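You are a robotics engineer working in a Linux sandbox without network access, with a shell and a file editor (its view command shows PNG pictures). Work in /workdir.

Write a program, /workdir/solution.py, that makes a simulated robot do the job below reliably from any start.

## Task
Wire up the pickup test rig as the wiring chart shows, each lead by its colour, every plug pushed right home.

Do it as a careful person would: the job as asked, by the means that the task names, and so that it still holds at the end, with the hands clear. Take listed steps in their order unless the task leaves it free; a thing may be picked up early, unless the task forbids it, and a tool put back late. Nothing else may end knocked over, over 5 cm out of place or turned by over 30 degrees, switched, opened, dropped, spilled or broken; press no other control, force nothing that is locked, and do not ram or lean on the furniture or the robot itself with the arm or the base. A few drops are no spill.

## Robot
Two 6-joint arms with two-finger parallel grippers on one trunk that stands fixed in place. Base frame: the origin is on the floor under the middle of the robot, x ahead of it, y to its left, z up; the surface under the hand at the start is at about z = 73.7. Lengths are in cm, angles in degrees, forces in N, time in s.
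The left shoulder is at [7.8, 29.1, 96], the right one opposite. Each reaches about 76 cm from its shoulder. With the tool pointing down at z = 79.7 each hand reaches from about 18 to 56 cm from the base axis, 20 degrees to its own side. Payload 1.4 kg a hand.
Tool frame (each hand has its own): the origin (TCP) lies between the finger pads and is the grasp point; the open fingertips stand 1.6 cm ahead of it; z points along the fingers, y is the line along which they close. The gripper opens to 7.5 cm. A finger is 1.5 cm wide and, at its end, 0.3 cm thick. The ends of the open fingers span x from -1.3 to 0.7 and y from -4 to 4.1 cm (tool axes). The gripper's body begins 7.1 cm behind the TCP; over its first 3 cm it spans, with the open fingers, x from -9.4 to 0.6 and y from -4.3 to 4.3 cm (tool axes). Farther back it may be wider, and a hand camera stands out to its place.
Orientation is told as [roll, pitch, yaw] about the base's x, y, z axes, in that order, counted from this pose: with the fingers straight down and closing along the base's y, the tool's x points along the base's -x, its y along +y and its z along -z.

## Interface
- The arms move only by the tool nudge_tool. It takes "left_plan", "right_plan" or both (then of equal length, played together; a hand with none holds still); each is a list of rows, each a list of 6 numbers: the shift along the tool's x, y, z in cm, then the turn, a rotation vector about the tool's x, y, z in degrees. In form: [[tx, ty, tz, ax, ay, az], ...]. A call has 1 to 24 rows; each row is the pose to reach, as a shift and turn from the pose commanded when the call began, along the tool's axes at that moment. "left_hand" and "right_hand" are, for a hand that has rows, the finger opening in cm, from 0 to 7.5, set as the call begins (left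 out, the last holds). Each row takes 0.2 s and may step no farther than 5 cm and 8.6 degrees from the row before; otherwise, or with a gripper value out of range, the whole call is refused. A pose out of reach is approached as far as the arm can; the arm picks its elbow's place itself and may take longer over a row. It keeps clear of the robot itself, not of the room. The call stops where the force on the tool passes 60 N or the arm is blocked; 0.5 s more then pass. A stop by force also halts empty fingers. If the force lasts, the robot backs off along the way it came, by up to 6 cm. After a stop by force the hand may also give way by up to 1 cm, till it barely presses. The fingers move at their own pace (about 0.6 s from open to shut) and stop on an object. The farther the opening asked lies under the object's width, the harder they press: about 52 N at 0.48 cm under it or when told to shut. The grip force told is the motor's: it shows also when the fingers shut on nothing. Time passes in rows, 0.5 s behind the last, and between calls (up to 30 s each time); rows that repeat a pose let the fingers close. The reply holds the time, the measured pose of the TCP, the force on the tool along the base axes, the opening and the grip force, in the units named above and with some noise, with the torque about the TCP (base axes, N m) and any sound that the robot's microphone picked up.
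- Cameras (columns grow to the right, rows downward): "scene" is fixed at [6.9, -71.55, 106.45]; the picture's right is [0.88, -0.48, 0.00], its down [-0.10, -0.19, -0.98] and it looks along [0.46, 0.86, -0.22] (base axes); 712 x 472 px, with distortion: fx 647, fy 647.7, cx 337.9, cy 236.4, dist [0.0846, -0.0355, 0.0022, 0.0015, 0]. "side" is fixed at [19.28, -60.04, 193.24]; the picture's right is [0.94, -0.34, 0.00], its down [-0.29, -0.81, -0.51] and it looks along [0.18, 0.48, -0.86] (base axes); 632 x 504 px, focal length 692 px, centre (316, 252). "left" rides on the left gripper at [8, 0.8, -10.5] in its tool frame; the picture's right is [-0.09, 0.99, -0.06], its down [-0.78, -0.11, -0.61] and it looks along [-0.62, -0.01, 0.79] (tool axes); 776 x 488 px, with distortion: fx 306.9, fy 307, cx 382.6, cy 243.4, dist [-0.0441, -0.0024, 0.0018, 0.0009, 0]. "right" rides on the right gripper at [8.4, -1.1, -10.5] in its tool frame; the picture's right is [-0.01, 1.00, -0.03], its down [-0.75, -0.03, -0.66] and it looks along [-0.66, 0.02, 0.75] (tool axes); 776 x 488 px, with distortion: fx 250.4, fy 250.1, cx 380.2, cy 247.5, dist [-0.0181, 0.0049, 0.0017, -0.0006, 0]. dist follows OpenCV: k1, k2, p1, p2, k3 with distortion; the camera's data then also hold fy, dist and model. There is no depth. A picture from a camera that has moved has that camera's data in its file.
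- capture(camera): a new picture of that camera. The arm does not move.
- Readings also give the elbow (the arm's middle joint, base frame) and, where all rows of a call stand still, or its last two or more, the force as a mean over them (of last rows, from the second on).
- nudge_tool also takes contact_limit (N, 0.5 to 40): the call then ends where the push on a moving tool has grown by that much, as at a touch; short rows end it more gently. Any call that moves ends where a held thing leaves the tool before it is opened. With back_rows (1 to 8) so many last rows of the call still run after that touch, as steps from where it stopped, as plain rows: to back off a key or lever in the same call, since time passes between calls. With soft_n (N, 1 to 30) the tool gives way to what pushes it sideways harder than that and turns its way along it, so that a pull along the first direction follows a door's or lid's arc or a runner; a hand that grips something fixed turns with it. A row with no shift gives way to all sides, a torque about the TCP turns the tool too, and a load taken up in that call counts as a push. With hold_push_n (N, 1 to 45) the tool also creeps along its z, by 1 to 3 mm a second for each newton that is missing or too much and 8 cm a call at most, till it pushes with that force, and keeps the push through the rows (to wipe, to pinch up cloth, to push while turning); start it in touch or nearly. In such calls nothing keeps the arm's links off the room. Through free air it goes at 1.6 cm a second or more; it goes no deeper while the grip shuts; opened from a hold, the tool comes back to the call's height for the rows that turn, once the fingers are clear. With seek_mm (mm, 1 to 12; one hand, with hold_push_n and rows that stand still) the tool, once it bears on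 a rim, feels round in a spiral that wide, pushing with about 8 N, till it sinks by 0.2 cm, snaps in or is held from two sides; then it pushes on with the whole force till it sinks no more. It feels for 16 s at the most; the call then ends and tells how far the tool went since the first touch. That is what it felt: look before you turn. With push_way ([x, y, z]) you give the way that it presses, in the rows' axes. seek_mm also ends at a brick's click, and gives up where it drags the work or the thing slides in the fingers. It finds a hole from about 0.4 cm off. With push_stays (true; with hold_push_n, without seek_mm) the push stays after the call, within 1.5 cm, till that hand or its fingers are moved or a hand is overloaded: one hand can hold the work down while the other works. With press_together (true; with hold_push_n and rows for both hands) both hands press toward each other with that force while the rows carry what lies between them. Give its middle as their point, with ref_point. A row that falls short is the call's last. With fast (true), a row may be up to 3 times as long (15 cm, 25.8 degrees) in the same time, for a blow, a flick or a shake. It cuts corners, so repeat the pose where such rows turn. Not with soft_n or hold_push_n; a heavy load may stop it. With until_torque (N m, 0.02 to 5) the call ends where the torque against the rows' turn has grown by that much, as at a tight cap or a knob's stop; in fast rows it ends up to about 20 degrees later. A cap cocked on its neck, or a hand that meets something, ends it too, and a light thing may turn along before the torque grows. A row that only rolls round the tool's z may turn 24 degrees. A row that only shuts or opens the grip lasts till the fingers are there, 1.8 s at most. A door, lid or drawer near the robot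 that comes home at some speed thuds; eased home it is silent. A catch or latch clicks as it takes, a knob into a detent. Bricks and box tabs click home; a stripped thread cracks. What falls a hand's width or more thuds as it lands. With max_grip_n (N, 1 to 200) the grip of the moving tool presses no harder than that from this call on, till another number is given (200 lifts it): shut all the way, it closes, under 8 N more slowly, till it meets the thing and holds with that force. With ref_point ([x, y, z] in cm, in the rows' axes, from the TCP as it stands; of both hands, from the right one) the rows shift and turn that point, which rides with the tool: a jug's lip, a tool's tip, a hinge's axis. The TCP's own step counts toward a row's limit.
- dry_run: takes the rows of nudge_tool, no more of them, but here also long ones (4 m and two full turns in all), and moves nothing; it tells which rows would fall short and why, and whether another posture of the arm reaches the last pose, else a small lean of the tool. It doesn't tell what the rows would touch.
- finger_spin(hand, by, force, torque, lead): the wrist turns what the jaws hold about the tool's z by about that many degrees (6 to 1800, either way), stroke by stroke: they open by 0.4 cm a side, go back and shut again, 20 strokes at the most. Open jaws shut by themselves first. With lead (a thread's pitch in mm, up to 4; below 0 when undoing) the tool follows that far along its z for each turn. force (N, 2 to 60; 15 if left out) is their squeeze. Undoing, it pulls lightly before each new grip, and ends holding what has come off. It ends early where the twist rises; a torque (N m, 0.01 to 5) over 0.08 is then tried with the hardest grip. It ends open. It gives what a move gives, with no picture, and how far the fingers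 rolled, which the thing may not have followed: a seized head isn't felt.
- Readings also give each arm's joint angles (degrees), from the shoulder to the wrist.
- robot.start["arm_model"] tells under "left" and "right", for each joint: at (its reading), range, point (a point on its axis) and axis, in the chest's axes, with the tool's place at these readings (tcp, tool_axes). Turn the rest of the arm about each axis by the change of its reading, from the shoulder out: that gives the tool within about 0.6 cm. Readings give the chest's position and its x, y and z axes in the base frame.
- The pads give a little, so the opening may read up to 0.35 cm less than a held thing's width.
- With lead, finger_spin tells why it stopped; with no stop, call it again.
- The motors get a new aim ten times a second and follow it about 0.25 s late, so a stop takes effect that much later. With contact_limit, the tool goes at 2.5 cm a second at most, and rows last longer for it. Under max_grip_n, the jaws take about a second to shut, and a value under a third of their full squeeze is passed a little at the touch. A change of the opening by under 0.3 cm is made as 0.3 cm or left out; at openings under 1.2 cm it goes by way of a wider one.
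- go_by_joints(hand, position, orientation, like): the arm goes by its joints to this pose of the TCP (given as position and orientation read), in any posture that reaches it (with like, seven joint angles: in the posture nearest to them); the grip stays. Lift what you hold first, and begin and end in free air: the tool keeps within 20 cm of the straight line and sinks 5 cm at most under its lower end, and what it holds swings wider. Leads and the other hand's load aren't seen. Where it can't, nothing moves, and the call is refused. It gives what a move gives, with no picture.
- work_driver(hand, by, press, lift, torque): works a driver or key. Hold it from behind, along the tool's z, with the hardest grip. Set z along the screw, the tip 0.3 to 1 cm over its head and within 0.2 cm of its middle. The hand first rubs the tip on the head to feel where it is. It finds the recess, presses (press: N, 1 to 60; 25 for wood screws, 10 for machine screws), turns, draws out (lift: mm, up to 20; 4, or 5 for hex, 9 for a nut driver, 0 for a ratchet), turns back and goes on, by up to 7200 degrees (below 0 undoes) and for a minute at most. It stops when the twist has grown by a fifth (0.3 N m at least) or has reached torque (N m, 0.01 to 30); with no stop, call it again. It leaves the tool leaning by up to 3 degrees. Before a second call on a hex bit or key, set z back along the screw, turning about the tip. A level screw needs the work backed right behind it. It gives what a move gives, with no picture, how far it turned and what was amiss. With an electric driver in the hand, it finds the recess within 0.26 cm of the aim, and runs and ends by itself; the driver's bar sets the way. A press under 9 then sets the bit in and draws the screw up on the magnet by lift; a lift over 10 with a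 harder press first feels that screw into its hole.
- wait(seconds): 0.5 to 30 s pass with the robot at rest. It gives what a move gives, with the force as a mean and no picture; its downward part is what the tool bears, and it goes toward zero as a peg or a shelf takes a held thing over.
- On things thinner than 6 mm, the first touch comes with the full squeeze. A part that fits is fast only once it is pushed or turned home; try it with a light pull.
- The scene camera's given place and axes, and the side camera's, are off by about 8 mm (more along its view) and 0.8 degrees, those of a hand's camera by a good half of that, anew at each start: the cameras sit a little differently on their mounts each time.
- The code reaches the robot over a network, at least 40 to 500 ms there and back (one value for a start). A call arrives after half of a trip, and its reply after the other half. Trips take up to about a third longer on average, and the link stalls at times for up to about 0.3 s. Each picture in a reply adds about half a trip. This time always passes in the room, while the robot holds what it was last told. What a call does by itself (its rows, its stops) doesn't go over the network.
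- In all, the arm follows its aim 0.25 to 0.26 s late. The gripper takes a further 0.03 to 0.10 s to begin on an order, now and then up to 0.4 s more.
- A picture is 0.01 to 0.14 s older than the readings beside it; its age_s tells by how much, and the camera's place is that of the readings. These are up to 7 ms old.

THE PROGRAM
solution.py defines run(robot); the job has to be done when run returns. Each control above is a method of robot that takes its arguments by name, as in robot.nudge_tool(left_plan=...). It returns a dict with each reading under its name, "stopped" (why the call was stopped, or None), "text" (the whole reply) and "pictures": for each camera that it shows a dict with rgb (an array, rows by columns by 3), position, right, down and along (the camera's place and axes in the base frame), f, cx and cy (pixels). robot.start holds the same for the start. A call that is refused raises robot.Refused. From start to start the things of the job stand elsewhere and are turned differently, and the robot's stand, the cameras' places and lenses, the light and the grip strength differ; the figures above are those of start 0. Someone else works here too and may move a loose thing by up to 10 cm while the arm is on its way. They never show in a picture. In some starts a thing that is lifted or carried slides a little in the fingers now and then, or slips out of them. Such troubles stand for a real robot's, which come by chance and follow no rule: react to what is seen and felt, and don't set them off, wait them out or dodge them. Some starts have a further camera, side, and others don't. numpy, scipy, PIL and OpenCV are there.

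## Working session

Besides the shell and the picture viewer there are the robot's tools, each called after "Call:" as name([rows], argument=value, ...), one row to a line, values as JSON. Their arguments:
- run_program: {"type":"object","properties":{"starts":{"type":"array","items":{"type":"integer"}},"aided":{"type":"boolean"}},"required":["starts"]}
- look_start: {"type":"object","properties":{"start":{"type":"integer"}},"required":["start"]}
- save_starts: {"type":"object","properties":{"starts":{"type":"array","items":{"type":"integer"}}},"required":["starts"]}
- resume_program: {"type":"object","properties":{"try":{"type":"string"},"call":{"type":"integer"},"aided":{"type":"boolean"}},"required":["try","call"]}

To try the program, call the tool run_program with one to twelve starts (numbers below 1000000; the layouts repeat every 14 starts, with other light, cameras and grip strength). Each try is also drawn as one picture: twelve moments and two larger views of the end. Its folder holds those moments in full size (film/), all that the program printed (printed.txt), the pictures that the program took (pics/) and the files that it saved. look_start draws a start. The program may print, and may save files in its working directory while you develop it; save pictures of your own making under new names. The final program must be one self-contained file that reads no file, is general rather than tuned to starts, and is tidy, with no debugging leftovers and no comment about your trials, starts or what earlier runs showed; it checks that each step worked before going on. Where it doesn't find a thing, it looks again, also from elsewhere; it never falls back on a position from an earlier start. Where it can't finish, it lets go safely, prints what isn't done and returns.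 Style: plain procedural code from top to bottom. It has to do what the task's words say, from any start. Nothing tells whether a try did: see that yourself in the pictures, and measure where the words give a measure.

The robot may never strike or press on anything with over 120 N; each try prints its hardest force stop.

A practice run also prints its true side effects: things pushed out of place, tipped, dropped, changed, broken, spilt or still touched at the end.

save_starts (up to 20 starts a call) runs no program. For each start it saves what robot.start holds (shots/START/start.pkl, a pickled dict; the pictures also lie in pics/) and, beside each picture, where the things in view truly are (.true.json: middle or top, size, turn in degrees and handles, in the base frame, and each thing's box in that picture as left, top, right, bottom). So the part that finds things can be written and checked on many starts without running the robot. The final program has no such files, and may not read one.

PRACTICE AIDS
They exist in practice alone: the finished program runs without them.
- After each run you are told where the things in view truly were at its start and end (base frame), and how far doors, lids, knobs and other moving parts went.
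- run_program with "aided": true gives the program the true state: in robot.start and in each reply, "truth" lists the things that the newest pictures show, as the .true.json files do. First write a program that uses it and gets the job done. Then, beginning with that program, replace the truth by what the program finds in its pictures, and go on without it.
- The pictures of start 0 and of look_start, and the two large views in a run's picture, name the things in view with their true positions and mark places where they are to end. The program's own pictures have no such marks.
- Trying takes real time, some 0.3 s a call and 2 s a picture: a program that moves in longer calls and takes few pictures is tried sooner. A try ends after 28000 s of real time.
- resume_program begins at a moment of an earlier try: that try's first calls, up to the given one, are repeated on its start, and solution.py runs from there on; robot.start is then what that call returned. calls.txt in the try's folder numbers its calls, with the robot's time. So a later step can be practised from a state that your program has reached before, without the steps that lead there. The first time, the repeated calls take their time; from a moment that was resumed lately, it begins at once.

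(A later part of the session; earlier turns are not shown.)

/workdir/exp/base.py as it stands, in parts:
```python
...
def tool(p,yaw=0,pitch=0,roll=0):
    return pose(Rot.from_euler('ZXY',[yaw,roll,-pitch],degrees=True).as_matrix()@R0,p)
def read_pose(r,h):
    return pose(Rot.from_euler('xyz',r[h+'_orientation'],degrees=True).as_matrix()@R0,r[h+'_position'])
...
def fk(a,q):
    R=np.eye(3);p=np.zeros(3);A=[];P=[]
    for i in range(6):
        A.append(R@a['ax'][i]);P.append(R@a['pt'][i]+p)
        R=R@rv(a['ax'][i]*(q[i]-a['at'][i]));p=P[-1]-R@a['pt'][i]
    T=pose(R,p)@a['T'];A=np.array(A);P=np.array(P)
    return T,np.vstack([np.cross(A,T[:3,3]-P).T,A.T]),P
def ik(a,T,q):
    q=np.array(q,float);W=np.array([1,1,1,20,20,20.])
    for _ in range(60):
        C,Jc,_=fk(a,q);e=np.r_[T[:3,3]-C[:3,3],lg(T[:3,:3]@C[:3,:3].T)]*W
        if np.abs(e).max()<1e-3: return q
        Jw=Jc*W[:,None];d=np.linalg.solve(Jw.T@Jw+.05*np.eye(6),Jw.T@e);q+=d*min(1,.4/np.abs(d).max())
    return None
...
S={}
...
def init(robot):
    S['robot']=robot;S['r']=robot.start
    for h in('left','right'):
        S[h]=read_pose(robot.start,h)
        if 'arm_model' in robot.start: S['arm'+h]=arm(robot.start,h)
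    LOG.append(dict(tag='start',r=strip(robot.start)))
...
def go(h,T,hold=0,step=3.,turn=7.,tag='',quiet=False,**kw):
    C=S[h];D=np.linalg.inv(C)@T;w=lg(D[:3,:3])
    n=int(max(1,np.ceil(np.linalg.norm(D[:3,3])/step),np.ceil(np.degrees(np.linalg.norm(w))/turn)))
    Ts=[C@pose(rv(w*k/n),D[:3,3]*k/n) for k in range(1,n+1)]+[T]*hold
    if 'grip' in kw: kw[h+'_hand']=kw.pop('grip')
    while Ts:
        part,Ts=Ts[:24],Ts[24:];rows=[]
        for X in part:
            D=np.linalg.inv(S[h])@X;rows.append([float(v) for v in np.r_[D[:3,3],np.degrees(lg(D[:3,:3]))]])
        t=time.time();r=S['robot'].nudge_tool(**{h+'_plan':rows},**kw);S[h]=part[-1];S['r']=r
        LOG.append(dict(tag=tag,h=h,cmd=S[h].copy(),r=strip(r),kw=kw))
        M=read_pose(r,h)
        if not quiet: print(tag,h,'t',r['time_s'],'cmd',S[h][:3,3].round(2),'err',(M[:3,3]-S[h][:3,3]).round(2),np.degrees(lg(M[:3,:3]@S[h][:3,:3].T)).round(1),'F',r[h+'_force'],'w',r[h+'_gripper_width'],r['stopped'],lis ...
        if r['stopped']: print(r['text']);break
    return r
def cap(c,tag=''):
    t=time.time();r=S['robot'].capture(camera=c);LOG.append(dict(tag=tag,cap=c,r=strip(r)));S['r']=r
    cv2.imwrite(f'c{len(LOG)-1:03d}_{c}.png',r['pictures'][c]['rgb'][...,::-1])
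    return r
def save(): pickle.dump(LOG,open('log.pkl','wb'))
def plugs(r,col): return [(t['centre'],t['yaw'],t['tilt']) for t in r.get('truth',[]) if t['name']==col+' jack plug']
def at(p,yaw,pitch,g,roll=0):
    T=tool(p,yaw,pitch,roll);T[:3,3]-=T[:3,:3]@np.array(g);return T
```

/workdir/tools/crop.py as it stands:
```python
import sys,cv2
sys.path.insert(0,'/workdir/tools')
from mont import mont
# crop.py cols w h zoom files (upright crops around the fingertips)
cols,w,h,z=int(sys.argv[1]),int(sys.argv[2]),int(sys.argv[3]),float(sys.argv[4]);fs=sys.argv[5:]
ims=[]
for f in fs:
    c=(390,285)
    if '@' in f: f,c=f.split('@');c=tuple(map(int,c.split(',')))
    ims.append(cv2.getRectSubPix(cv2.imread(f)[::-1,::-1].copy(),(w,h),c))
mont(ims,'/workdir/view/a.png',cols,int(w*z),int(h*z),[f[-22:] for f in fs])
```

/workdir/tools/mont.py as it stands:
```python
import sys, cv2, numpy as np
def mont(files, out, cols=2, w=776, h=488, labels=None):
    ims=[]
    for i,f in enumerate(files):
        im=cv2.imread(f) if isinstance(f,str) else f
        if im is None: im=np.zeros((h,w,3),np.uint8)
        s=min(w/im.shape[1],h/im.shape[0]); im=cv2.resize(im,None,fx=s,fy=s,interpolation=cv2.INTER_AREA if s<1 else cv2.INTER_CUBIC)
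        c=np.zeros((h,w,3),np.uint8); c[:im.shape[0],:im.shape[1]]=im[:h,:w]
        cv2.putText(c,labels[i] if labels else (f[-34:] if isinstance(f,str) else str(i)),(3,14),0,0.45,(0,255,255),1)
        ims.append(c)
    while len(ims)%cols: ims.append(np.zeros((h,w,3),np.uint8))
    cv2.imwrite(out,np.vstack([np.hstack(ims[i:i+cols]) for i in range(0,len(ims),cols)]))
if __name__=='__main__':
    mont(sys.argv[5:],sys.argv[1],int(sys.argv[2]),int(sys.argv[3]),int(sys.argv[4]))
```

Call:
run_program(starts=[0], aided=true)

```text
start 0: the program ran to its end; ended at 45 s after 40 calls; force stops 0; side effects: rig yellow lead b is still touched; picture: runs/007_start0/film.png
truly, at the start (base frame, cm): red lead middle [31.8, 39.2, 74.1]; red jack plug middle [21.1, 37.9, 74.3], turned 91.0 degrees; red jack plug middle [23.0, 42.3, 74.2], turned 79.0 degrees; yellow lead middle [42.3, -24.1, 74.1]; yellow jack plug middle [33.5, -13.1, 74.2], turned 55.0 degrees; yellow jack plug middle [43.2, -10.6, 74.2], turned 9.0 degrees; green lead middle [45.6, -15.2, 74.0]; green jack plug middle [37.1, -1.6, 74.2], turned -116.0 degrees; green jack plug middle [36.6, 1.2, 74.2], turned 39.0 degrees; blue lead middle [38.1, 32.4, 74.5]; blue jack plug middle [30.6, 29.5, 74.4], turned 48.0 degrees; blue jack plug middle [25.2, 32.5, 74.4], turned 107.0 degrees; white lead middle [38.9, 13.9, 74.1]; white jack plug middle [28.0, 18.2, 74.4], turned 61.0 degrees; white jack plug middle [30.1, 21.9, 74.4], turned 60.0 degrees
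truly, at the end (base frame, cm): red lead middle [31.8, 39.2, 74.1]; red jack plug middle [21.1, 37.9, 74.3], turned 91.0 degrees; red jack plug middle [23.0, 42.3, 74.2], turned 79.0 degrees; yellow lead middle [44.1, -12.5, 74.8]; yellow jack plug middle [32.4, -11.9, 74.2], turned 26.0 degrees; yellow jack plug middle [50.2, 4.4, 77.4], turned -85.0 degrees; green lead middle [45.8, -15.1, 74.0]; green jack plug middle [37.1, -1.6, 74.2], turned -116.0 degrees; green jack plug middle [36.6, 1.2, 74.2], turned 39.0 degrees; blue lead middle [38.1, 32.4, 74.5]; blue jack plug middle [30.6, 29.5, 74.4], turned 48.0 degrees; blue jack plug middle [25.2, 32.5, 74.4], turned 107.0 degrees; white lead middle [38.9, 13.9, 74.1]; white jack plug middle [28.0, 18.2, 74.4], turned 61.0 degrees; white jack plug middle [30.1, 21.9, 74.4], turned 60.0 degrees; wiring chart middle [78.9, -3.0, 86.0], turned -85.0 degrees
0, 89) d [ 0.4 -0.5 -0.7] F [-2.5, -1.2, -0.6] dq [-0.3  0.6 -0.8 -0.7 -0.1 -0.4] tau [ 0.2  0.8  1.   0.7 -0.1 -0. ] []
cmd [52.2  2.8 78.9] e [-1.  -0.2 -0.1] true ([52.3, 2.2, 77.2], -87.0, 88) d [ 0.4 -0.5 -0.7] F [-3.0, -2.2, -0.7] dq [-0.4  0.8 -1.2 -1.3  0.4 -0.2] tau [-0.1  1.   1.4  0.9  0.  -0. ] []
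cmd [52.7  2.9 78.9] e [-1.5 -0.2 -0.2] true ([52.3, 2.2, 77.1], -88.0, 87) d [ 0.3 -0.5 -0.6] F [-5.8, -1.7, 2.0] dq [-0.6  0.8 -1.3 -2.2  0.5 -0.3] tau [ 1.1 -0.1  1.1  1.1 -0.2 -0. ] []
cmd [53.2  2.9 78.9] e [-1.9 -0.2 -0.4] true ([52.3, 2.2, 76.9], -88.0, 86) d [ 0.3 -0.5 -0.7] F [-5.2, -1.0, 1.1] dq [-0.8  1.  -1.8 -2.8  0.9 -0.2] tau [ 1.2  0.2  1.1  1.  -0.3 -0. ] []
cmd [53.7  3.  78.9] e [-2.4 -0.3 -0.4] true ([52.3, 2.2, 76.9], -89.0, 85) d [ 0.3 -0.5 -0.6] F [-7.2, -3.7, 3.6] dq [-1.   1.  -1.4 -4.2  1.  -0.3] tau [ 0.7 -0.6  1.2  1.5 -0.  -0.1] []
cmd [54.2  3.  78.9] e [-2.8 -0.3 -0.6] true ([52.3, 2.2, 76.7], -90.0, 84) d [ 0.2 -0.5 -0.6] F [-7.4, -2.3, 2.1] dq [-1.1  0.8 -1.1 -5.5  1.3 -0.2] tau [ 1.3  0.2  1.6  1.6 -0.3 -0.1] []
cmd [54.7  3.1 78.9] e [-3.3 -0.3 -0.6] true ([52.3, 2.3, 76.6], -91.0, 83) d [ 0.2 -0.4 -0.7] F [-7.8, -1.0, 1.4] dq [-1.3  1.  -1.5 -6.2  1.6 -0.2] tau [ 2.   0.4  1.6  1.5 -0.5  0. ] []
cmd [53.2  2.9 78.9] e [-1.9 -0.2 -1. ] true ([52.3, 2.2, 76.1], -89.0, 85) d [ 0.2 -0.6 -0.8] F [-1.4, 2.0, 1.0] dq [-0.6 -0.4 -0.3 -3.6  1.7  0. ] tau [ 1.4 -0.6 -0.4 -0.1 -0.4  0.1] []
cmd [52.2  2.8 78.9] e [-1.  -0.2 -1. ] true ([52.3, 2.1, 76.1], -87.0, 87) d [ 0.3 -0.6 -0.9] F [2.5, 1.5, -0.2] dq [-0.1 -0.5 -0.7 -1.   1.1 -0. ] tau [-0.1 -0.4 -0.9 -0.7  0.   0.1] []
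cmd [51.2  2.7 78.9] e [-0.2 -0.1 -0.4] true ([52.3, 1.8, 76.8], -86.0, 89) d [ 0.5 -0.8 -0.8] F [0.8, 1.0, 0.1] dq [ 0.1 -0.4 -0.2 -0.1  0.6  0.2] tau [ 0.2 -0.3 -0.4 -0.3 -0.1  0. ] []
cmd [50.2  2.7 78.9] e [-0.1 -0.1 -0.4] true ([51.4, 1.7, 76.8], -86.0, 89) d [ 0.5 -0.9 -0.7] F [0.6, 1.7, -0.9] dq [ 0.1 -0.4 -0.1  0.   0.3  0.2] tau [ 0.6  0.2 -0.2 -0.3 -0.2  0.1] []
cmd [49.2  2.6 78.9] e [-0.2 -0.2 -0.4] true ([50.4, 1.5, 76.9], -86.0, 89) d [ 0.6 -0.8 -0.7] F [0.7, 1.4, 1.5] dq [ 0.1 -0.1 -0.6  0.2  0.3  0.2] tau [ 0.4 -1.  -0.9 -0.4 -0.1  0.1] []
cmd [48.2  2.5 78.9] e [-0.1 -0.2 -0.4] true ([49.5, 1.4, 76.9], -86.0, 89) d [ 0.6 -0.9 -0.7] F [1.4, -0.3, -0.7] dq [ 0.2 -0.2 -0.2  0.   0.4  0.2] tau [-0.5  0.2 -0.1 -0.2  0.2 -0.1] []
 right t 44.8 cmd [48.73  5.47 78.93] err [ 0.01 -0.25  0.05] [0.2 0.  0.1] F [-1.8, -1.6, -0.2] w 0.97 None [] 3.5s
```

```bash
cd /workdir; head -28 runs/007_start0/printed.txt
```

```text
 right t 3.7 cmd [ 43.18 -11.67  82.93] err [-0.06  0.12  0.18] [-0.3 -0.1 -0.1] F [-1.6, 0.1, -0.8] w 3.0 None [] 2.1s
 right t 5.1 cmd [ 43.18 -11.67  75.93] err [ 0.11 -0.03  0.32] [-0.2 -0.3 -0.2] F [0.4, 0.7, -0.2] w 3.0 None [] 0.8s
 right t 6.0 cmd [ 43.18 -11.67  74.83] err [ 0.12 -0.    0.69] [-0.1 -0.3 -0.2] F [-2.5, -1.6, 5.6] w 3.04 None [] 0.9s
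 right t 8.0 cmd [ 43.18 -11.67  74.83] err [-0.36 -0.11  0.68] [ 0.2  0.8 -0.4] F [-2.1, 0.2, 2.4] w 0.97 None [] 2.7s
 right t 9.8 cmd [ 43.18 -11.47  80.93] err [-0.2  -0.09 -0.3 ] [ 0.2  0.5 -0.1] F [-0.1, 0.1, -1.0] w 0.97 None [] 2.9s
 right t 13.3 cmd [45.23 -0.03 78.93] err [-0.04 -0.27  0.07] [-0.   0.2  0.2] F [-1.5, -2.0, 0.6] w 0.97 None [] 10.8s
cmd [45.2 -0.  78.9] e [-0.  -0.3  0.1] true ([46.5, -1.1, 77.4], -85.0, 89) d [ 0.5 -0.8 -0.7] F [-1.5, -2.0, 0.6] dq [ 0.3  0.5 -0.5  0.1  0.3  0.4] tau [-0.3  0.1  0.7  0.5  0.1 -0.1] []
cmd [44.2  1.3 78.9] e [-0.  -0.3  0.1] true ([45.5, 0.3, 77.4], -84.0, 89) d [ 0.6 -0.8 -0.7] F [-1.0, -1.7, 0.0] dq [ 0.3  0.3 -0.2 -0.3  0.2 -0.1] tau [-0.4  0.3  0.7  0.4  0.2 -0. ] []
cmd [44.4  1.  78.9] e [-0.1 -0.1  0.1] true ([45.6, 0.4, 77.4], -83.0, 89) d [ 0.5 -0.6 -0.7] F [-0.4, -0.4, 0.0] dq [-0.   0.3 -0.2 -0.2  0.3  0.1] tau [-0.   0.1  0.2  0.1  0.  -0. ] []
cmd [44.7  0.7 78.9] e [-0.1  0.1  0.2] true ([45.8, 0.1, 77.5], -84.0, 90) d [ 0.4 -0.7 -0.7] F [-0.5, -1.1, -0.6] dq [-0.1  0.3 -0.1 -0.1  0.  -0. ] tau [-0.3  0.5  0.6  0.3  0.1 -0.1] []
cmd [45.   0.3 78.9] e [-0.1  0.   0.1] true ([46.1, -0.2, 77.5], -84.0, 90) d [ 0.4 -0.6 -0.6] F [-1.2, -0.7, 0.2] dq [-0.1  0.3 -0.2  0.  -0.1 -0. ] tau [ 0.1  0.1  0.4  0.3 -0.  -0. ] []
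cmd [45.2 -0.  78.9] e [-0.1  0.   0.1] true ([46.3, -0.6, 77.4], -85.0, 90) d [ 0.4 -0.6 -0.7] F [-0.5, -1.1, 0.0] dq [-0.1  0.2 -0.2  0.   0.  -0. ] tau [-0.3  0.2  0.4  0.3  0.1 -0.1] []
cmd [45.7 -0.7 78.9] e [-0.1  0.   0.1] true ([46.9, -1.3, 77.4], -86.0, 90) d [ 0.4 -0.6 -0.7] F [0.3, -0.2, -0.2] dq [-0.   0.2 -0.2  0.2  0.   0.1] tau [-0.2  0.1  0.  -0.   0.  -0. ] []
cmd [46.3 -1.4 78.9] e [-0.1  0.1  0.1] true ([47.4, -1.9, 77.4], -87.0, 90) d [ 0.5 -0.6 -0.7] F [-0.5, -0.2, 0.0] dq [-0.1  0.2 -0.2  0.2  0.  -0. ] tau [ 0.1  0.1  0.2  0.1 -0.  -0. ] []
cmd [46.  -1.1 78.9] e [ 0.  -0.1  0.1] true ([47.4, -1.9, 77.4], -87.0, 90) d [ 0.6 -0.8 -0.7] F [-0.5, 0.1, 0.0] dq [ 0.1  0.2 -0.2  0.2  0.  -0.1] tau [ 0.2  0.1  0.1  0.1 -0.1  0. ] []
cmd [45.7 -0.7 78.9] e [ 0.  -0.1  0.1] true ([47.2, -1.6, 77.4], -86.0, 90) d [ 0.6 -0.8 -0.7] F [-0.7, 0.2, -0.2] dq [ 0.2  0.3 -0.2  0.2  0.  -0.1] tau [ 0.3  0.2  0.2  0.1 -0.1  0. ] []
cmd [45.5 -0.4 78.9] e [ 0.1 -0.1  0.1] true ([46.9, -1.3, 77.4], -86.0, 90) d [ 0.6 -0.8 -0.7] F [0.0, 0.3, 0.0] dq [ 0.2  0.3 -0.2  0.2  0.  -0.1] tau [ 0.1 -0.  -0.  -0.  -0.  -0. ] []
cmd [45.2 -0.  78.9] e [ 0.1 -0.1  0.1] true ([46.7, -1.0, 77.4], -85.0, 90) d [ 0.6 -0.9 -0.7] F [-0.6, 0.2, 0.0] dq [ 0.2  0.3 -0.2  0.2  0.  -0.1] tau [ 0.3  0.   0.1  0.1 -0.1  0. ] []
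push
cmd [48.2  2.5 78.9] e [-0.1 -0.3  0.3] true ([49.5, 1.5, 77.6], -85.0, 90) d [ 0.6 -0.7 -0.7] F [-1.0, -1.8, -0.2] dq [ 0.1  1.  -1.3  0.6 -0.  -0.3] tau [-0.4  0.4  0.7  0.4  0.1 -0.1] []
cmd [48.7  2.5 78.9] e [-0.1 -0.1  0.1] true ([49.9, 1.8, 77.4], -85.0, 90) d [ 0.5 -0.6 -0.7] F [-0.1, -0.5, -0.2] dq [-0.   0.5 -0.9  0.4 -0.2 -0.4] tau [-0.2  0.1  0.2  0.1  0.1 -0. ] []
cmd [49.2  2.6 78.9] e [-0.1 -0.   0.1] true ([50.4, 2.0, 77.5], -85.0, 90) d [ 0.4 -0.6 -0.6] F [0.0, -0.7, 0.5] dq [-0.1  0.4 -0.6  0.4 -0.3 -0.4] tau [-0.3 -0.2 -0.   0.1  0.1 -0. ] []
cmd [49.7  2.6 78.9] e [-0.1 -0.1  0.1] true ([50.8, 1.9, 77.4], -85.0, 90) d [ 0.4 -0.6 -0.7] F [0.5, -0.8, -0.4] dq [-0.   0.6 -1.1  0.5 -0.2 -0.4] tau [-0.5  0.2  0.2  0.1  0.1 -0. ] []
cmd [50.2  2.7 78.9] e [-0.1 -0.1  0.2] true ([51.4, 2.0, 77.5], -85.0, 90) d [ 0.5 -0.6 -0.7] F [-1.0, -1.6, 0.0] dq [-0.   0.6 -0.9  0.5 -0.3 -0.4] tau [-0.4  0.3  0.6  0.4  0.1 -0.1] []
cmd [50.7  2.7 78.9] e [-0.  -0.1  0.1] true ([51.9, 2.1, 77.4], -85.0, 90) d [ 0.4 -0.5 -0.7] F [-1.3, -1.7, -0.5] dq [ 0.   0.4 -0.6  0.5 -0.3 -0.3] tau [-0.4  0.6  0.8  0.5  0.1 -0. ] []
cmd [51.2  2.7 78.9] e [-0.2 -0.   0.2] true ([52.3, 2.2, 77.4], -85.0, 90) d [ 0.4 -0.5 -0.8] F [-1.8, -0.6, -0.4] dq [-0.1  0.5 -0.9  0.4 -0.3 -0.4] tau [ 0.3  0.5  0.7  0.4 -0.1  0. ] []
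cmd [51.7  2.8 78.9] e [-0.6 -0.1 -0. ] true ([52.3, 2.2, 77.3], -86.0, 89) d [ 0.4 -0.5 -0.7] F [-2.5, -1.2, -0.6] dq [-0.3  0.6 -0.8 -0.7 -0.1 -0.4] tau [ 0.2  0.8  1.   0.7 -0.1 -0. ] []
cmd [52.2  2.8 78.9] e [-1.  -0.2 -0.1] true ([52.3, 2.2, 77.2], -87.0, 88) d [ 0.4 -0.5 -0.7] F [-3.0, -2.2, -0.7] dq [-0.4  0.8 -1.2 -1.3  0.4 -0.2] tau [-0.1  1.   1.4  0.9  0.  -0. ] []
```

```bash
cd /workdir; cat >> exp/base.py <<'E'
KP=np.array([80,80,80,10,10,10.])
def pushed(h,T,F):
    a=S['arm'+h];q=ik(a,T,a['at']);Jc=fk(a,q)[1]
    return fk(a,q+Jc[:3].T@np.asarray(F)/100/KP)[0]
E
cat exp/base.py - > solution.py <<'E'
def run(robot):
    init(robot);np.set_printoptions(suppress=True)
    try:
        g=[-.1,0,1.2];h='right';th=35
        def mine(r): return max(plugs(r,'yellow'),key=lambda p:p[0][0])
        def rep(r):
            M=read_pose(r,h);m=mine(r)
            print('M',(M[:3,3]+M[:3,:3]@g).round(2),r[h+'_orientation'],'true',m,'F',r[h+'_force'],r[h+'_gripper_width'],[l for l in r['text'].split('\n') if not l.startswith(('left','right_','chest','time','right joints'))])
        S[h]=at([49.5,5.5,78],2,th,g)
        n=np.array([np.cos(np.radians(5)),np.sin(np.radians(5)),0]);sock=np.array([54.65,5.0,77.8])
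        r=go(h,S[h])
        for gap in (1.,.6,.4,.3):
            T=S[h].copy();T[:3,3]+=(sock-n*(2.6+gap)-mine(r)[0])*.9;r=go(h,T,quiet=True);rep(r)
        cap(h);T=S[h].copy();T[:3,3]+=n*.5
        for F in (0,2,4,6,9,12,15):
            print(F,end=' ');rep(go(h,pushed(h,T,n*F),quiet=True))
            if F in (0,4,15): cap(h)
    finally: save()
E
```

```text
(no output)
```

Call:
resume_program(try="runs/007_start0", call=40, aided=true)

```text
start 0: the program ran to its end; ended at 59 s after 16 calls; force stops 0; side effects: rig yellow lead b is still touched; picture: runs/008_start0/film.png
truly, at the start (base frame, cm): red lead middle [31.8, 39.2, 74.1]; red jack plug middle [21.1, 37.9, 74.3], turned 91.0 degrees; red jack plug middle [23.0, 42.3, 74.2], turned 79.0 degrees; yellow lead middle [42.3, -24.1, 74.1]; yellow jack plug middle [33.5, -13.1, 74.2], turned 55.0 degrees; yellow jack plug middle [43.2, -10.6, 74.2], turned 9.0 degrees; green lead middle [45.6, -15.2, 74.0]; green jack plug middle [37.1, -1.6, 74.2], turned -116.0 degrees; green jack plug middle [36.6, 1.2, 74.2], turned 39.0 degrees; blue lead middle [38.1, 32.4, 74.5]; blue jack plug middle [30.6, 29.5, 74.4], turned 48.0 degrees; blue jack plug middle [25.2, 32.5, 74.4], turned 107.0 degrees; white lead middle [38.9, 13.9, 74.1]; white jack plug middle [28.0, 18.2, 74.4], turned 61.0 degrees; white jack plug middle [30.1, 21.9, 74.4], turned 60.0 degrees
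truly, at the end (base frame, cm): red lead middle [31.8, 39.2, 74.1]; red jack plug middle [21.1, 37.9, 74.3], turned 91.0 degrees; red jack plug middle [23.0, 42.3, 74.2], turned 79.0 degrees; yellow lead middle [44.7, -12.0, 74.9]; yellow jack plug middle [32.4, -11.9, 74.2], turned 26.0 degrees; yellow jack plug middle [52.9, 5.0, 77.8], turned -83.0 degrees; green lead middle [45.8, -15.0, 74.0]; green jack plug middle [37.1, -1.6, 74.2], turned -116.0 degrees; green jack plug middle [36.6, 1.2, 74.2], turned 39.0 degrees; blue lead middle [38.1, 32.4, 74.5]; blue jack plug middle [30.6, 29.5, 74.4], turned 48.0 degrees; blue jack plug middle [25.2, 32.5, 74.4], turned 107.0 degrees; white lead middle [38.9, 13.9, 74.1]; white jack plug middle [28.0, 18.2, 74.4], turned 61.0 degrees; white jack plug middle [30.1, 21.9, 74.4], turned 60.0 degrees; wiring chart middle [78.9, -3.0, 86.0], turned -85.0 degrees
 right t 46.1 cmd [48.73  5.47 78.93] err [ 0.01 -0.21  0.07] [ 0.2 -0.1  0.2] F [-0.7, 0.6, 0.0] w 0.97 None [] 1.3s
M [50.28  5.6  78.44] [0.4, -35.1, 1.7] true ([50.8, 5.0, 77.7], -84.0, 90) F [-1.4, -0.8, -0.1] 0.97 []
M [50.78  5.48 78.48] [0.2, -35.2, 1.7] true ([51.3, 4.9, 77.8], -84.0, 90) F [-1.7, -0.5, 0.9] 0.97 []
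M [51.19  5.34 78.61] [0.2, -35.3, 1.7] true ([51.7, 4.7, 77.9], -84.0, 90) F [-0.5, -1.4, 0.7] 0.97 []
M [51.19  5.35 78.62] [0.2, -35.3, 1.7] true ([51.7, 4.7, 77.9], -84.0, 90) F [0.0, -1.0, -0.3] 0.97 []
0 M [51.58  5.43 78.4 ] [0.1, -35.3, 1.7] true ([52.0, 4.8, 77.7], -84.0, 90) F [-0.1, -0.2, 0.6] 0.97 []
2 M [51.86  5.42 78.67] [0.3, -35.6, 1.6] true ([52.3, 4.9, 77.9], -84.0, 90) F [-3.0, -1.1, -1.3] 0.97 []
4 M [52.05  5.41 78.64] [0.2, -35.7, 1.6] true ([52.4, 4.9, 77.9], -84.0, 90) F [-5.5, -3.5, 0.6] 0.97 []
6 M [52.24  5.45 78.75] [0.7, -36.1, 1.0] true ([52.5, 4.9, 77.8], -84.0, 91) F [-4.4, 0.3, 0.2] 0.97 []
9 M [52.51  5.38 78.76] [0.6, -36.5, 0.8] true ([52.7, 4.9, 77.8], -84.0, 91) F [-6.2, 0.2, -2.2] 0.97 []
12 M [52.77  5.33 78.81] [0.7, -36.9, 0.6] true ([52.8, 5.0, 77.8], -83.0, 91) F [-7.4, 0.8, -0.8] 0.97 []
15 M [52.86  5.26 78.8 ] [0.8, -37.0, 0.3] true ([52.9, 5.0, 77.8], -83.0, 91) F [-14.4, -2.1, -1.7] 0.97 []
```

```bash
cd /workdir/runs/008_start0; python3 ../../tools/crop.py 2 200 110 4 c0*png
```

```text
(no output)
```

View /workdir/view/a.png

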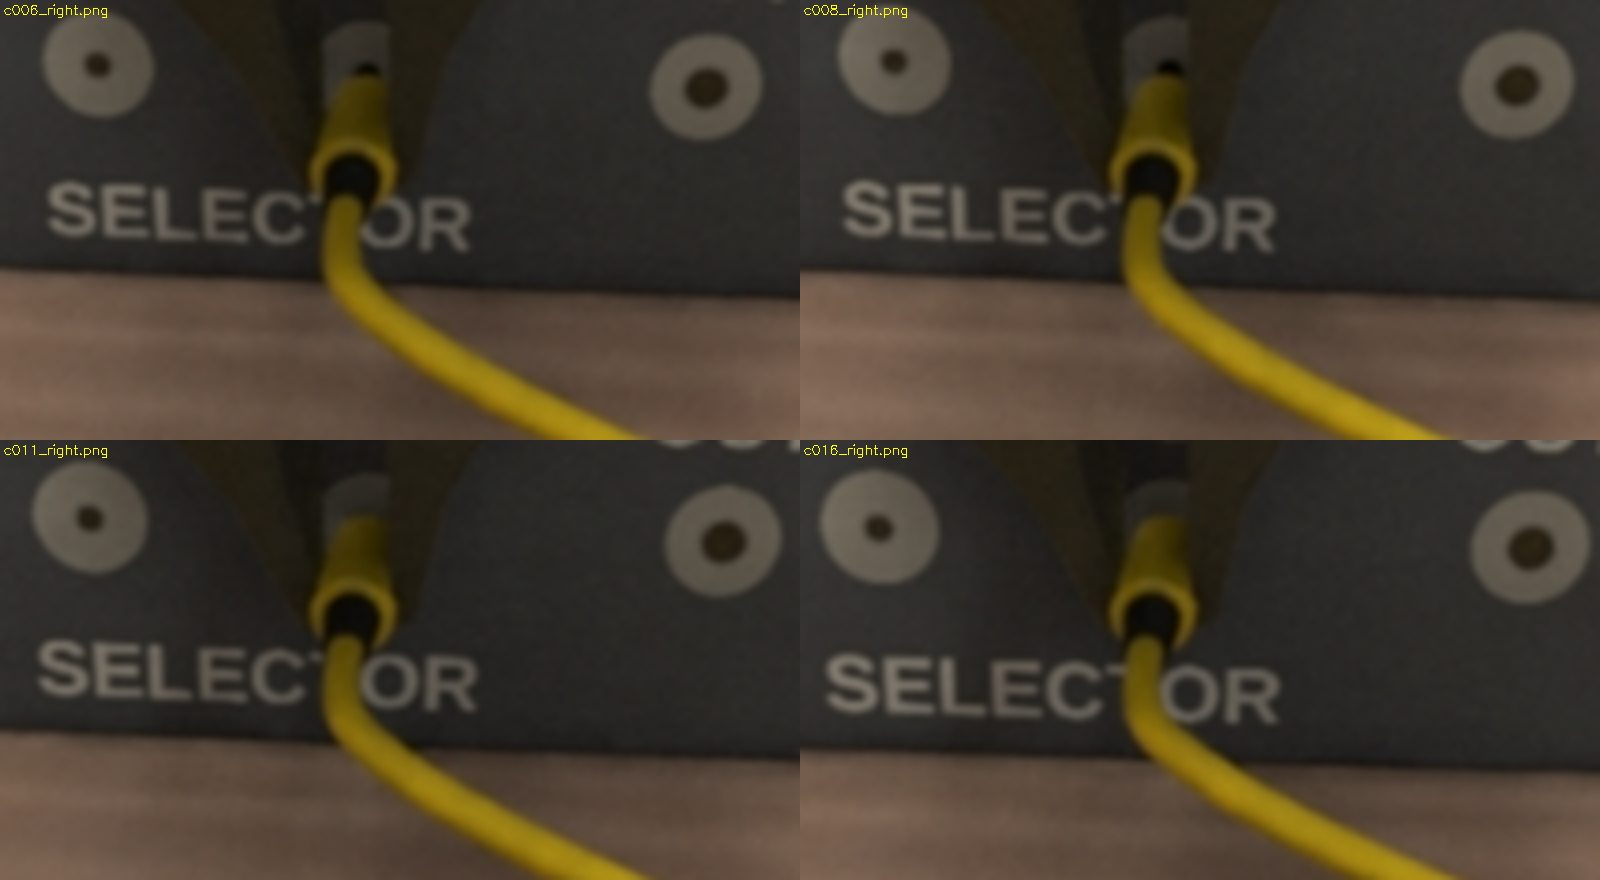

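```bash
cd /workdir; python3 - <<'E' > /tmp/state.py
import pickle
L=[l for l in pickle.load(open('runs/008_start0/log.pkl','rb')) if 'h' in l]
print('TB=np.array(%r)\nTC=np.array(%r)'%(L[-7]['cmd'].tolist(),L[-1]['cmd'].tolist()))
E
cat exp/base.py /tmp/state.py - > solution.py <<'E'
def run(robot):
    init(robot);np.set_printoptions(suppress=True)
    try:
        g=[-.1,0,1.2];h='right';th=35
        def mine(r): return max(plugs(r,'yellow'),key=lambda p:p[0][0])
        def rep(r):
            M=read_pose(r,h);m=mine(r)
            print('M',(M[:3,3]+M[:3,:3]@g).round(2),r[h+'_orientation'],'true',m,'F',r[h+'_force'],r[h+'_gripper_width'],[l for l in r['text'].split('\n') if not l.startswith(('left','right_','chest','time','right joints'))])
        S[h]=TC
        n=np.array([np.cos(np.radians(5)),np.sin(np.radians(5)),0])
        go('left',tool([42,22,92],-50,20),quiet=True);go('left',tool([46,20,85],-60,30),quiet=True);cap('left')
        T=TB.copy();T[:3,3]+=n*1.2
        for F in (12,12,15,18,21,24,27,15,5,0):
            print(F,end=' ');rep(go(h,pushed(h,T,n*F),quiet=True))
            if F in (27,0): cap(h);cap('left')
        rep(go(h,T,grip=2.2,hold=2,quiet=True));T[2,3]+=4;T[0,3]-=2;rep(go(h,T,quiet=True));cap(h);cap('left')
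    finally: save()
E
```

```text
(no output)
```

Call:
resume_program(try="runs/008_start0", call=16, aided=true)

```text
start 0: the program ran to its end; ended at 42 s after 21 calls; force stops 0; side effects: rig yellow lead b is still touched; rig green lead is still touched; picture: runs/009_start0/film.png
truly, at the start (base frame, cm): red lead middle [31.8, 39.2, 74.1]; red jack plug middle [21.1, 37.9, 74.3], turned 91.0 degrees; red jack plug middle [23.0, 42.3, 74.2], turned 79.0 degrees; yellow lead middle [42.3, -24.1, 74.1]; yellow jack plug middle [33.5, -13.1, 74.2], turned 55.0 degrees; yellow jack plug middle [43.2, -10.6, 74.2], turned 9.0 degrees; green lead middle [45.6, -15.2, 74.0]; green jack plug middle [37.1, -1.6, 74.2], turned -116.0 degrees; green jack plug middle [36.6, 1.2, 74.2], turned 39.0 degrees; blue lead middle [38.1, 32.4, 74.5]; blue jack plug middle [30.6, 29.5, 74.4], turned 48.0 degrees; blue jack plug middle [25.2, 32.5, 74.4], turned 107.0 degrees; white lead middle [38.9, 13.9, 74.1]; white jack plug middle [28.0, 18.2, 74.4], turned 61.0 degrees; white jack plug middle [30.1, 21.9, 74.4], turned 60.0 degrees
truly, at the end (base frame, cm): red lead middle [31.8, 39.2, 74.1]; red jack plug middle [21.1, 37.9, 74.3], turned 91.0 degrees; red jack plug middle [23.0, 42.3, 74.2], turned 79.0 degrees; yellow lead middle [42.3, -16.6, 74.2]; yellow jack plug middle [32.4, -11.9, 74.2], turned 26.0 degrees; yellow jack plug middle [39.0, -2.2, 74.4], turned -52.0 degrees; green lead middle [45.0, -15.4, 73.9]; green jack plug middle [35.4, -1.7, 74.4], turned 115.0 degrees; green jack plug middle [35.0, 0.6, 74.4], turned 54.0 degrees; blue lead middle [38.1, 32.4, 74.5]; blue jack plug middle [30.6, 29.5, 74.4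], turned 48.0 degrees; blue jack plug middle [25.2, 32.5, 74.4], turned 107.0 degrees; white lead middle [38.9, 13.9, 74.1]; white jack plug middle [28.0, 18.2, 74.4], turned 61.0 degrees; white jack plug middle [30.1, 21.9, 74.4], turned 60.0 degrees; wiring chart middle [78.9, -3.0, 86.0], turned -85.0 degrees
12 M [45.61 -1.1  76.78] [-1.5, -31.6, 3.2] true ([46.1, -1.8, 76.2], -89.0, 86) F [-2.0, -0.9, 0.5] 0.97 []
12 M [45.57 -1.03 76.86] [-1.5, -31.6, 3.3] true ([46.1, -1.8, 76.3], -89.0, 86) F [-0.1, -1.0, 0.8] 0.97 []
15 M [47.27 -0.59 77.71] [-0.1, -34.6, 1.5] true ([47.7, -1.2, 77.1], -86.0, 89) F [-0.5, -1.9, -0.1] 0.97 []
18 M [49.44 -0.63 78.85] [2.0, -38.4, -1.6] true ([49.9, -1.2, 78.1], -82.0, 93) F [0.6, 0.6, -0.5] 0.97 []
21 M [51.2  -0.69 79.81] [3.7, -41.6, -4.5] true ([51.6, -1.3, 79.1], -79.0, 96) F [-1.0, -1.9, 0.7] 0.97 []
24 M [52.31 -0.8  80.49] [5.1, -43.3, -6.5] true ([52.7, -1.2, 79.7], -77.0, 98) F [-3.8, -1.2, -0.2] 0.97 []
27 M [52.42 -0.85 80.57] [5.2, -43.5, -6.8] true ([52.7, -1.2, 79.7], -78.0, 98) F [-7.6, -0.2, 1.9] 0.97 []
15 M [48.08 -0.8  77.98] [0.4, -35.6, 0.2] true ([48.6, -1.5, 77.4], -85.0, 91) F [-0.2, 0.1, 0.4] 0.97 []
5 M [40.99 -1.65 74.99] [-4.6, -22.9, 8.3] true ([41.5, -2.4, 74.5], -95.0, 78) F [0.1, -0.1, 2.0] 0.97 []
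0 M [39.21 -1.49 74.93] [-5.3, -20.0, 10.6] true ([40.0, -2.4, 74.5], -96.0, 75) F [2.1, -0.1, 3.3] 0.97 []
M [38.01 -1.91 74.58] [-5.9, -17.6, 11.3] true ([39.0, -2.2, 74.4], -52.0, 81) F [0.1, -1.3, 2.3] 2.18 []
M [38.01 -1.91 74.58] [-5.9, -17.6, 11.3] true ([39.0, -2.2, 74.4], -52.0, 81) F [-0.3, -0.6, 1.8] 2.18 []
```

```bash
cd /workdir/runs/009_start0; tail -3 ../008_start0/calls.txt; python3 ../../tools/crop.py 2 270 140 3 c0*png
```

```text
54 57.1 s nudge_tool
55 58.0 s nudge_tool
56 58.3 s capture
```

Call:
resume_program(try="runs/008_start0", call=56, aided=true)

```text
start 0: the program ran to its end; ended at 79 s after 21 calls; force stops 0; side effects: the hand isn't clear of rig yellow lead b; picture: runs/010_start0/film.png
truly, at the start (base frame, cm): red lead middle [31.8, 39.2, 74.1]; red jack plug middle [21.1, 37.9, 74.3], turned 91.0 degrees; red jack plug middle [23.0, 42.3, 74.2], turned 79.0 degrees; yellow lead middle [42.3, -24.1, 74.1]; yellow jack plug middle [33.5, -13.1, 74.2], turned 55.0 degrees; yellow jack plug middle [43.2, -10.6, 74.2], turned 9.0 degrees; green lead middle [45.6, -15.2, 74.0]; green jack plug middle [37.1, -1.6, 74.2], turned -116.0 degrees; green jack plug middle [36.6, 1.2, 74.2], turned 39.0 degrees; blue lead middle [38.1, 32.4, 74.5]; blue jack plug middle [30.6, 29.5, 74.4], turned 48.0 degrees; blue jack plug middle [25.2, 32.5, 74.4], turned 107.0 degrees; white lead middle [38.9, 13.9, 74.1]; white jack plug middle [28.0, 18.2, 74.4], turned 61.0 degrees; white jack plug middle [30.1, 21.9, 74.4], turned 60.0 degrees
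truly, at the end (base frame, cm): red lead middle [31.8, 39.2, 74.1]; red jack plug middle [21.1, 37.9, 74.3], turned 91.0 degrees; red jack plug middle [23.0, 42.3, 74.2], turned 79.0 degrees; yellow lead middle [44.9, -12.0, 74.9]; yellow jack plug middle [32.4, -11.9, 74.2], turned 26.0 degrees; yellow jack plug middle [53.4, 5.0, 77.9], turned -84.0 degrees; green lead middle [45.8, -15.0, 74.0]; green jack plug middle [37.1, -1.6, 74.2], turned -116.0 degrees; green jack plug middle [36.6, 1.2, 74.2], turned 39.0 degrees; blue lead middle [38.1, 32.4, 74.5]; blue jack plug middle [30.6, 29.5, 74.4], turned 48.0 degrees; blue jack plug middle [25.2, 32.5, 74.4], turned 107.0 degrees; white lead middle [38.9, 13.9, 74.1]; white jack plug middle [28.0, 18.2, 74.4], turned 61.0 degrees; white jack plug middle [30.1, 21.9, 74.4], turned 60.0 degrees; wiring chart middle [78.9, -3.0, 86.0], turned -85.0 degrees
12 M [52.85  5.3  78.78] [-0.3, -35.7, 1.7] true ([52.9, 4.9, 77.9], -85.0, 90) F [-12.1, -1.2, 0.7] 0.97 []
12 M [52.86  5.29 78.79] [-0.3, -35.7, 1.7] true ([52.9, 4.9, 77.9], -85.0, 90) F [-12.5, -2.6, -0.3] 0.97 []
15 M [53.02  5.19 78.83] [-0.8, -35.4, 2.0] true ([53.0, 4.9, 77.9], -85.0, 89) F [-17.8, -2.8, 0.3] 0.97 []
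18 M [53.19  5.19 78.93] [-0.5, -35.7, 1.6] true ([53.0, 5.0, 77.9], -85.0, 89) F [-17.7, -1.3, 1.9] 0.97 []
21 M [53.32  5.12 78.94] [-0.5, -35.9, 1.4] true ([53.0, 5.0, 77.9], -85.0, 90) F [-20.8, -1.7, 0.5] 0.97 []
24 M [53.64  5.09 78.97] [0.0, -36.4, 0.7] true ([53.3, 5.0, 77.9], -85.0, 90) F [-20.5, -3.0, -2.2] 0.97 ['heard: snap']
27 M [53.87  5.09 79.03] [0.3, -36.8, 0.3] true ([53.4, 5.0, 77.9], -84.0, 90) F [-27.3, -3.7, -0.2] 0.97 []
15 M [53.47  5.3  78.83] [0.3, -36.2, 0.8] true ([53.4, 5.0, 77.9], -84.0, 90) F [-12.6, 0.1, 1.4] 0.97 []
5 M [53.17  5.45 78.7 ] [0.3, -35.7, 1.3] true ([53.4, 5.0, 77.9], -84.0, 90) F [-7.3, -1.4, 1.8] 0.97 []
0 M [53.03  5.61 78.69] [0.3, -35.5, 1.6] true ([53.4, 5.0, 77.9], -84.0, 90) F [0.9, 2.3, -1.7] 0.97 []
M [52.93  5.57 78.5 ] [0.2, -35.3, 1.8] true ([53.4, 5.0, 77.9], -84.0, 90) F [1.0, 0.4, -0.9] 2.18 []
M [52.93  5.57 78.5 ] [0.2, -35.3, 1.8] true ([53.4, 5.0, 77.9], -84.0, 90) F [0.2, 0.6, -0.7] 2.18 []
```

```bash
cd /workdir/runs/010_start0; python3 ../../tools/crop.py 2 270 140 3 $(ls c0*png | tail -6 | sed 's/left.png/left.png@400,230/')
```

```text
(no output)
```

View /workdir/view/a.png

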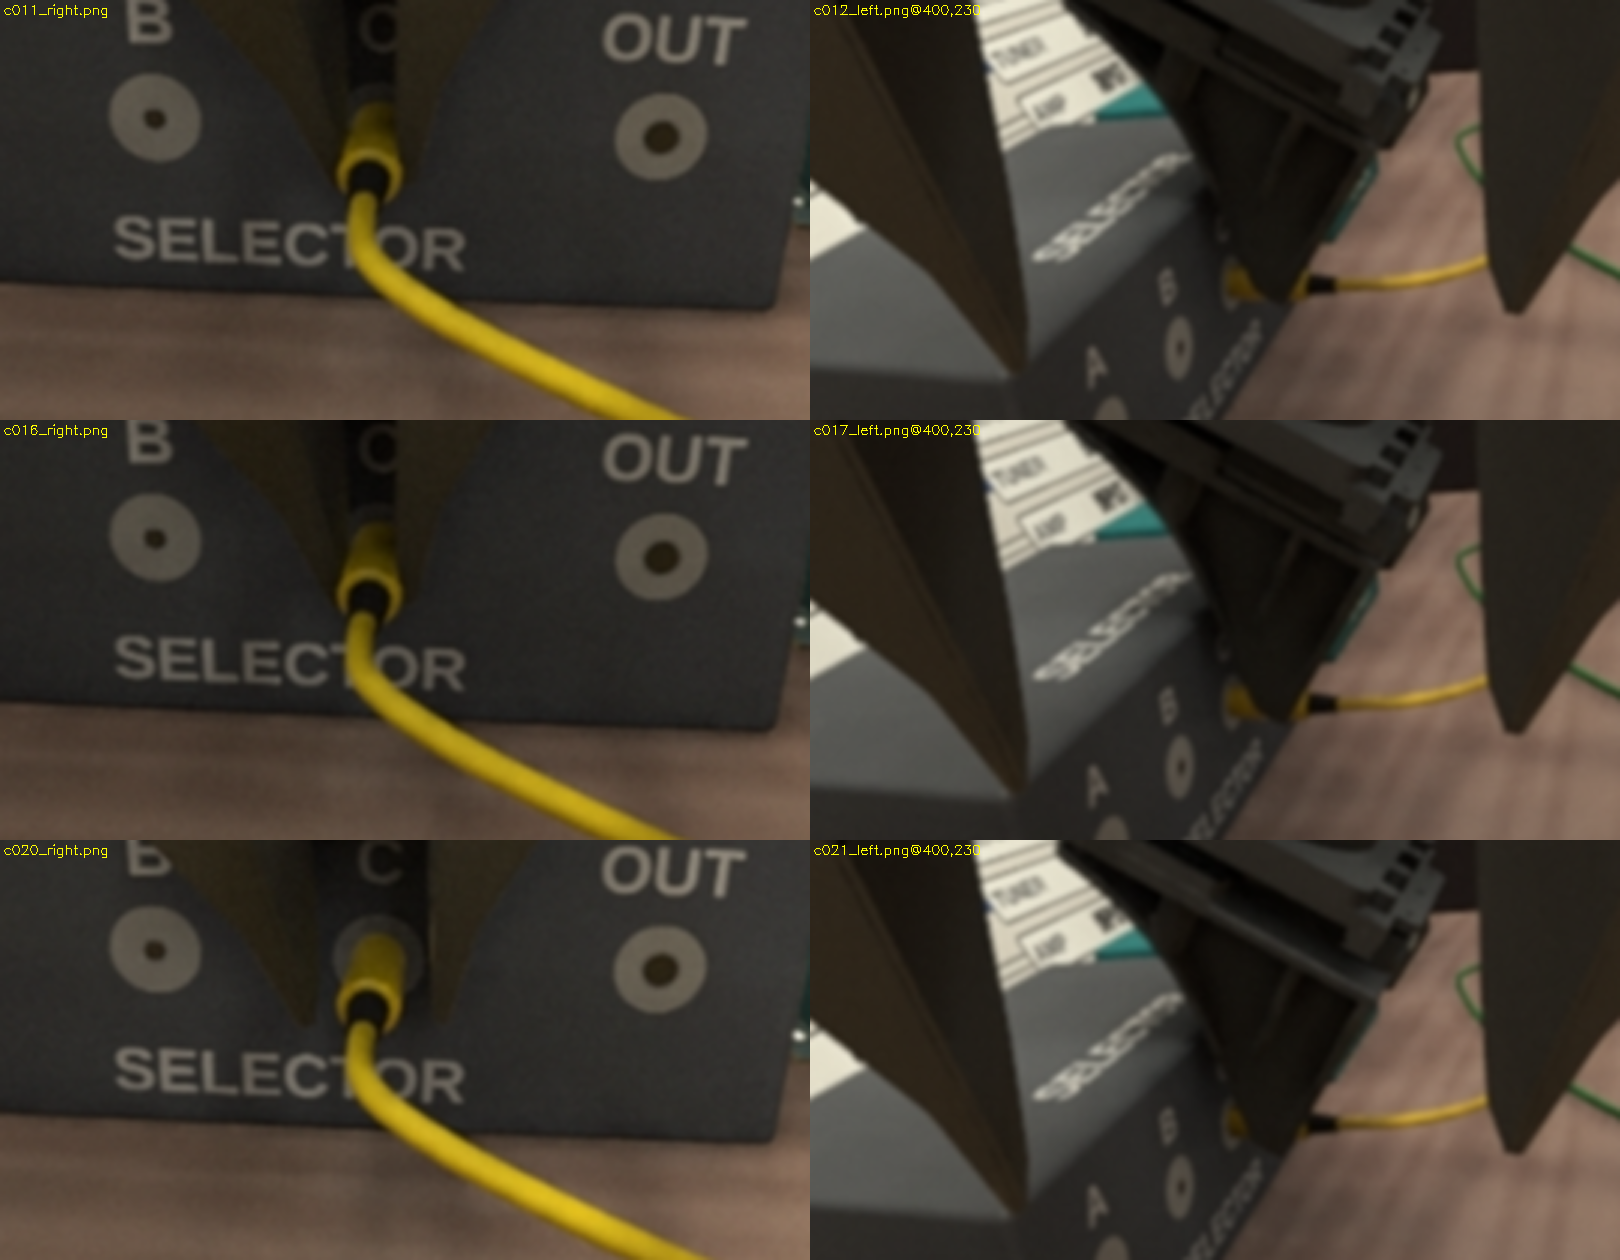

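```bash
cd /workdir; sed -i 's/S\[h\]=part\[-1\];/S[h]=part[-1].copy();/' exp/base.py; cat exp/base.py - > solution.py <<'E'
def run(robot):
    init(robot);np.set_printoptions(suppress=True)
    try:
        g=[-.1,0,1.2];h='right';th=35
        def mine(r): return max(plugs(r,'yellow'),key=lambda p:p[0][0])
        S[h]=at([49.5,5.5,78],2,th,g)
        n=np.array([np.cos(np.radians(5)),np.sin(np.radians(5)),0]);home=np.array([53.4,5.0,77.88]);B=np.array([n,np.cross([0,0,1],n),[0,0,1]])
        def rel(r): return (B@(mine(r)[0]-home)).round(2)
        r=go(h,S[h])
        for off in [(0,0),(.25,0),(-.25,0),(0,.25),(0,-.25),(.4,0),(-.4,0),(0,.4),(0,-.4),(.6,0),(0,.6),(0,-.6),(.85,0)]:
            for k in range(5):
                e=np.r_[-1.8,off]-rel(r)
                if np.abs(e[1:]).max()<.07 and abs(e[0])<.15: break
                T=S[h].copy();T[:3,3]+=e@B;r=go(h,T,quiet=True)
            out=[rel(r)];T0=S[h].copy();T=T0.copy();T[:3,3]+=n*.7
            for F in (0,2,5): r=go(h,pushed(h,T,n*F),quiet=True);out.append(rel(r))
            print(off,k,*out)
            go(h,pushed(h,T0,-2*n),quiet=True,step=1);r=go(h,T0,quiet=True)
    finally: save()
E
```

```text
(no output)
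```

Call:
resume_program(try="runs/007_start0", call=40, aided=true)

```text
start 0: the program ran to its end; ended at 185 s after 130 calls; force stops 0; side effects: rig yellow lead b is still touched; picture: runs/011_start0/film.png
truly, at the start (base frame, cm): red lead middle [31.8, 39.2, 74.1]; red jack plug middle [21.1, 37.9, 74.3], turned 91.0 degrees; red jack plug middle [23.0, 42.3, 74.2], turned 79.0 degrees; yellow lead middle [42.3, -24.1, 74.1]; yellow jack plug middle [33.5, -13.1, 74.2], turned 55.0 degrees; yellow jack plug middle [43.2, -10.6, 74.2], turned 9.0 degrees; green lead middle [45.6, -15.2, 74.0]; green jack plug middle [37.1, -1.6, 74.2], turned -116.0 degrees; green jack plug middle [36.6, 1.2, 74.2], turned 39.0 degrees; blue lead middle [38.1, 32.4, 74.5]; blue jack plug middle [30.6, 29.5, 74.4], turned 48.0 degrees; blue jack plug middle [25.2, 32.5, 74.4], turned 107.0 degrees; white lead middle [38.9, 13.9, 74.1]; white jack plug middle [28.0, 18.2, 74.4], turned 61.0 degrees; white jack plug middle [30.1, 21.9, 74.4], turned 60.0 degrees
truly, at the end (base frame, cm): red lead middle [31.8, 39.2, 74.1]; red jack plug middle [21.1, 37.9, 74.3], turned 91.0 degrees; red jack plug middle [23.0, 42.3, 74.2], turned 79.0 degrees; yellow lead middle [45.4, -10.8, 74.8]; yellow jack plug middle [31.9, -11.8, 74.2], turned 36.0 degrees; yellow jack plug middle [51.0, 5.8, 77.5], turned -85.0 degrees; green lead middle [45.9, -15.0, 74.0]; green jack plug middle [37.1, -1.6, 74.2], turned -116.0 degrees; green jack plug middle [36.6, 1.2, 74.2], turned 39.0 degrees; blue lead middle [38.1, 32.4, 74.5]; blue jack plug middle [30.6, 29.5, 74.4], turned 48.0 degrees; blue jack plug middle [25.2, 32.5, 74.4], turned 107.0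 degrees; white lead middle [38.9, 13.9, 74.1]; white jack plug middle [28.0, 18.2, 74.4], turned 61.0 degrees; white jack plug middle [30.1, 21.9, 74.4], turned 60.0 degrees; wiring chart middle [78.9, -3.0, 86.0], turned -85.0 degrees
 right t 46.1 cmd [48.73  5.47 78.93] err [ 0.01 -0.21  0.08] [ 0.2 -0.1  0.2] F [-0.2, -0.2, -0.6] w 0.97 None [] 1.0s
(0, 0) 4 [-1.71 -0.05 -0.08] [-1.39  0.22  0.22] [-1.39  0.22  0.22] [-1.39  0.22  0.22]
(0.25, 0) 4 [-1.78  0.26 -0.18] [-1.39  0.22  0.02] [-1.39  0.22  0.02] [-1.39  0.22  0.02]
(-0.25, 0) 4 [-1.84 -0.34  0.12] [-1.4   0.02  0.82] [-1.4   0.02  0.82] [-1.4   0.02  0.82]
(0, 0.25) 4 [-1.7   0.05  0.42] [-1.38  0.32  0.62] [-1.38  0.32  0.62] [-1.38  0.32  0.62]
(0, -0.25) 4 [-1.6   0.04  0.12] [-1.3   0.01  0.12] [-1.1  -0.    0.02] [-1.   -0.01  0.02]
(0.4, 0) 4 [-1.77  0.46  0.22] [-1.34  0.72  0.82] [-1.34  0.72  0.82] [-1.34  0.72  0.82]
(-0.4, 0) 4 [-1.64 -0.36  0.12] [-1.34 -0.38  0.52] [-1.34 -0.38  0.52] [-1.34 -0.38  0.52]
(0, 0.4) 4 [-1.59  0.24  1.02] [-1.37  0.42  1.02] [-1.37  0.42  1.02] [-1.37  0.42  1.02]
(0, -0.4) 4 [-1.82 -0.14 -0.48] [-1.3   0.01  0.22] [-1.1  -0.    0.02] [-1.   -0.01  0.02]
(0.6, 0) 4 [-1.55  0.64  0.22] [-1.34  0.72  0.12] [-1.34  0.72  0.12] [-1.34  0.72  0.12]
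(0, 0.6) 4 [-1.81 -0.04  0.62] [-1.4   0.02  1.32] [-1.4   0.02  1.32] [-1.4   0.02  1.32]
(0, -0.6) 4 [-1.81 -0.04 -0.68] [-1.38  0.32 -0.48] [-1.38  0.32 -0.48] [-1.38  0.32 -0.48]
(0.85, 0) 4 [-1.82  0.96 -0.08] [-1.4   1.23  0.32] [-1.4   1.23  0.32] [-1.4   1.23  0.32]
```

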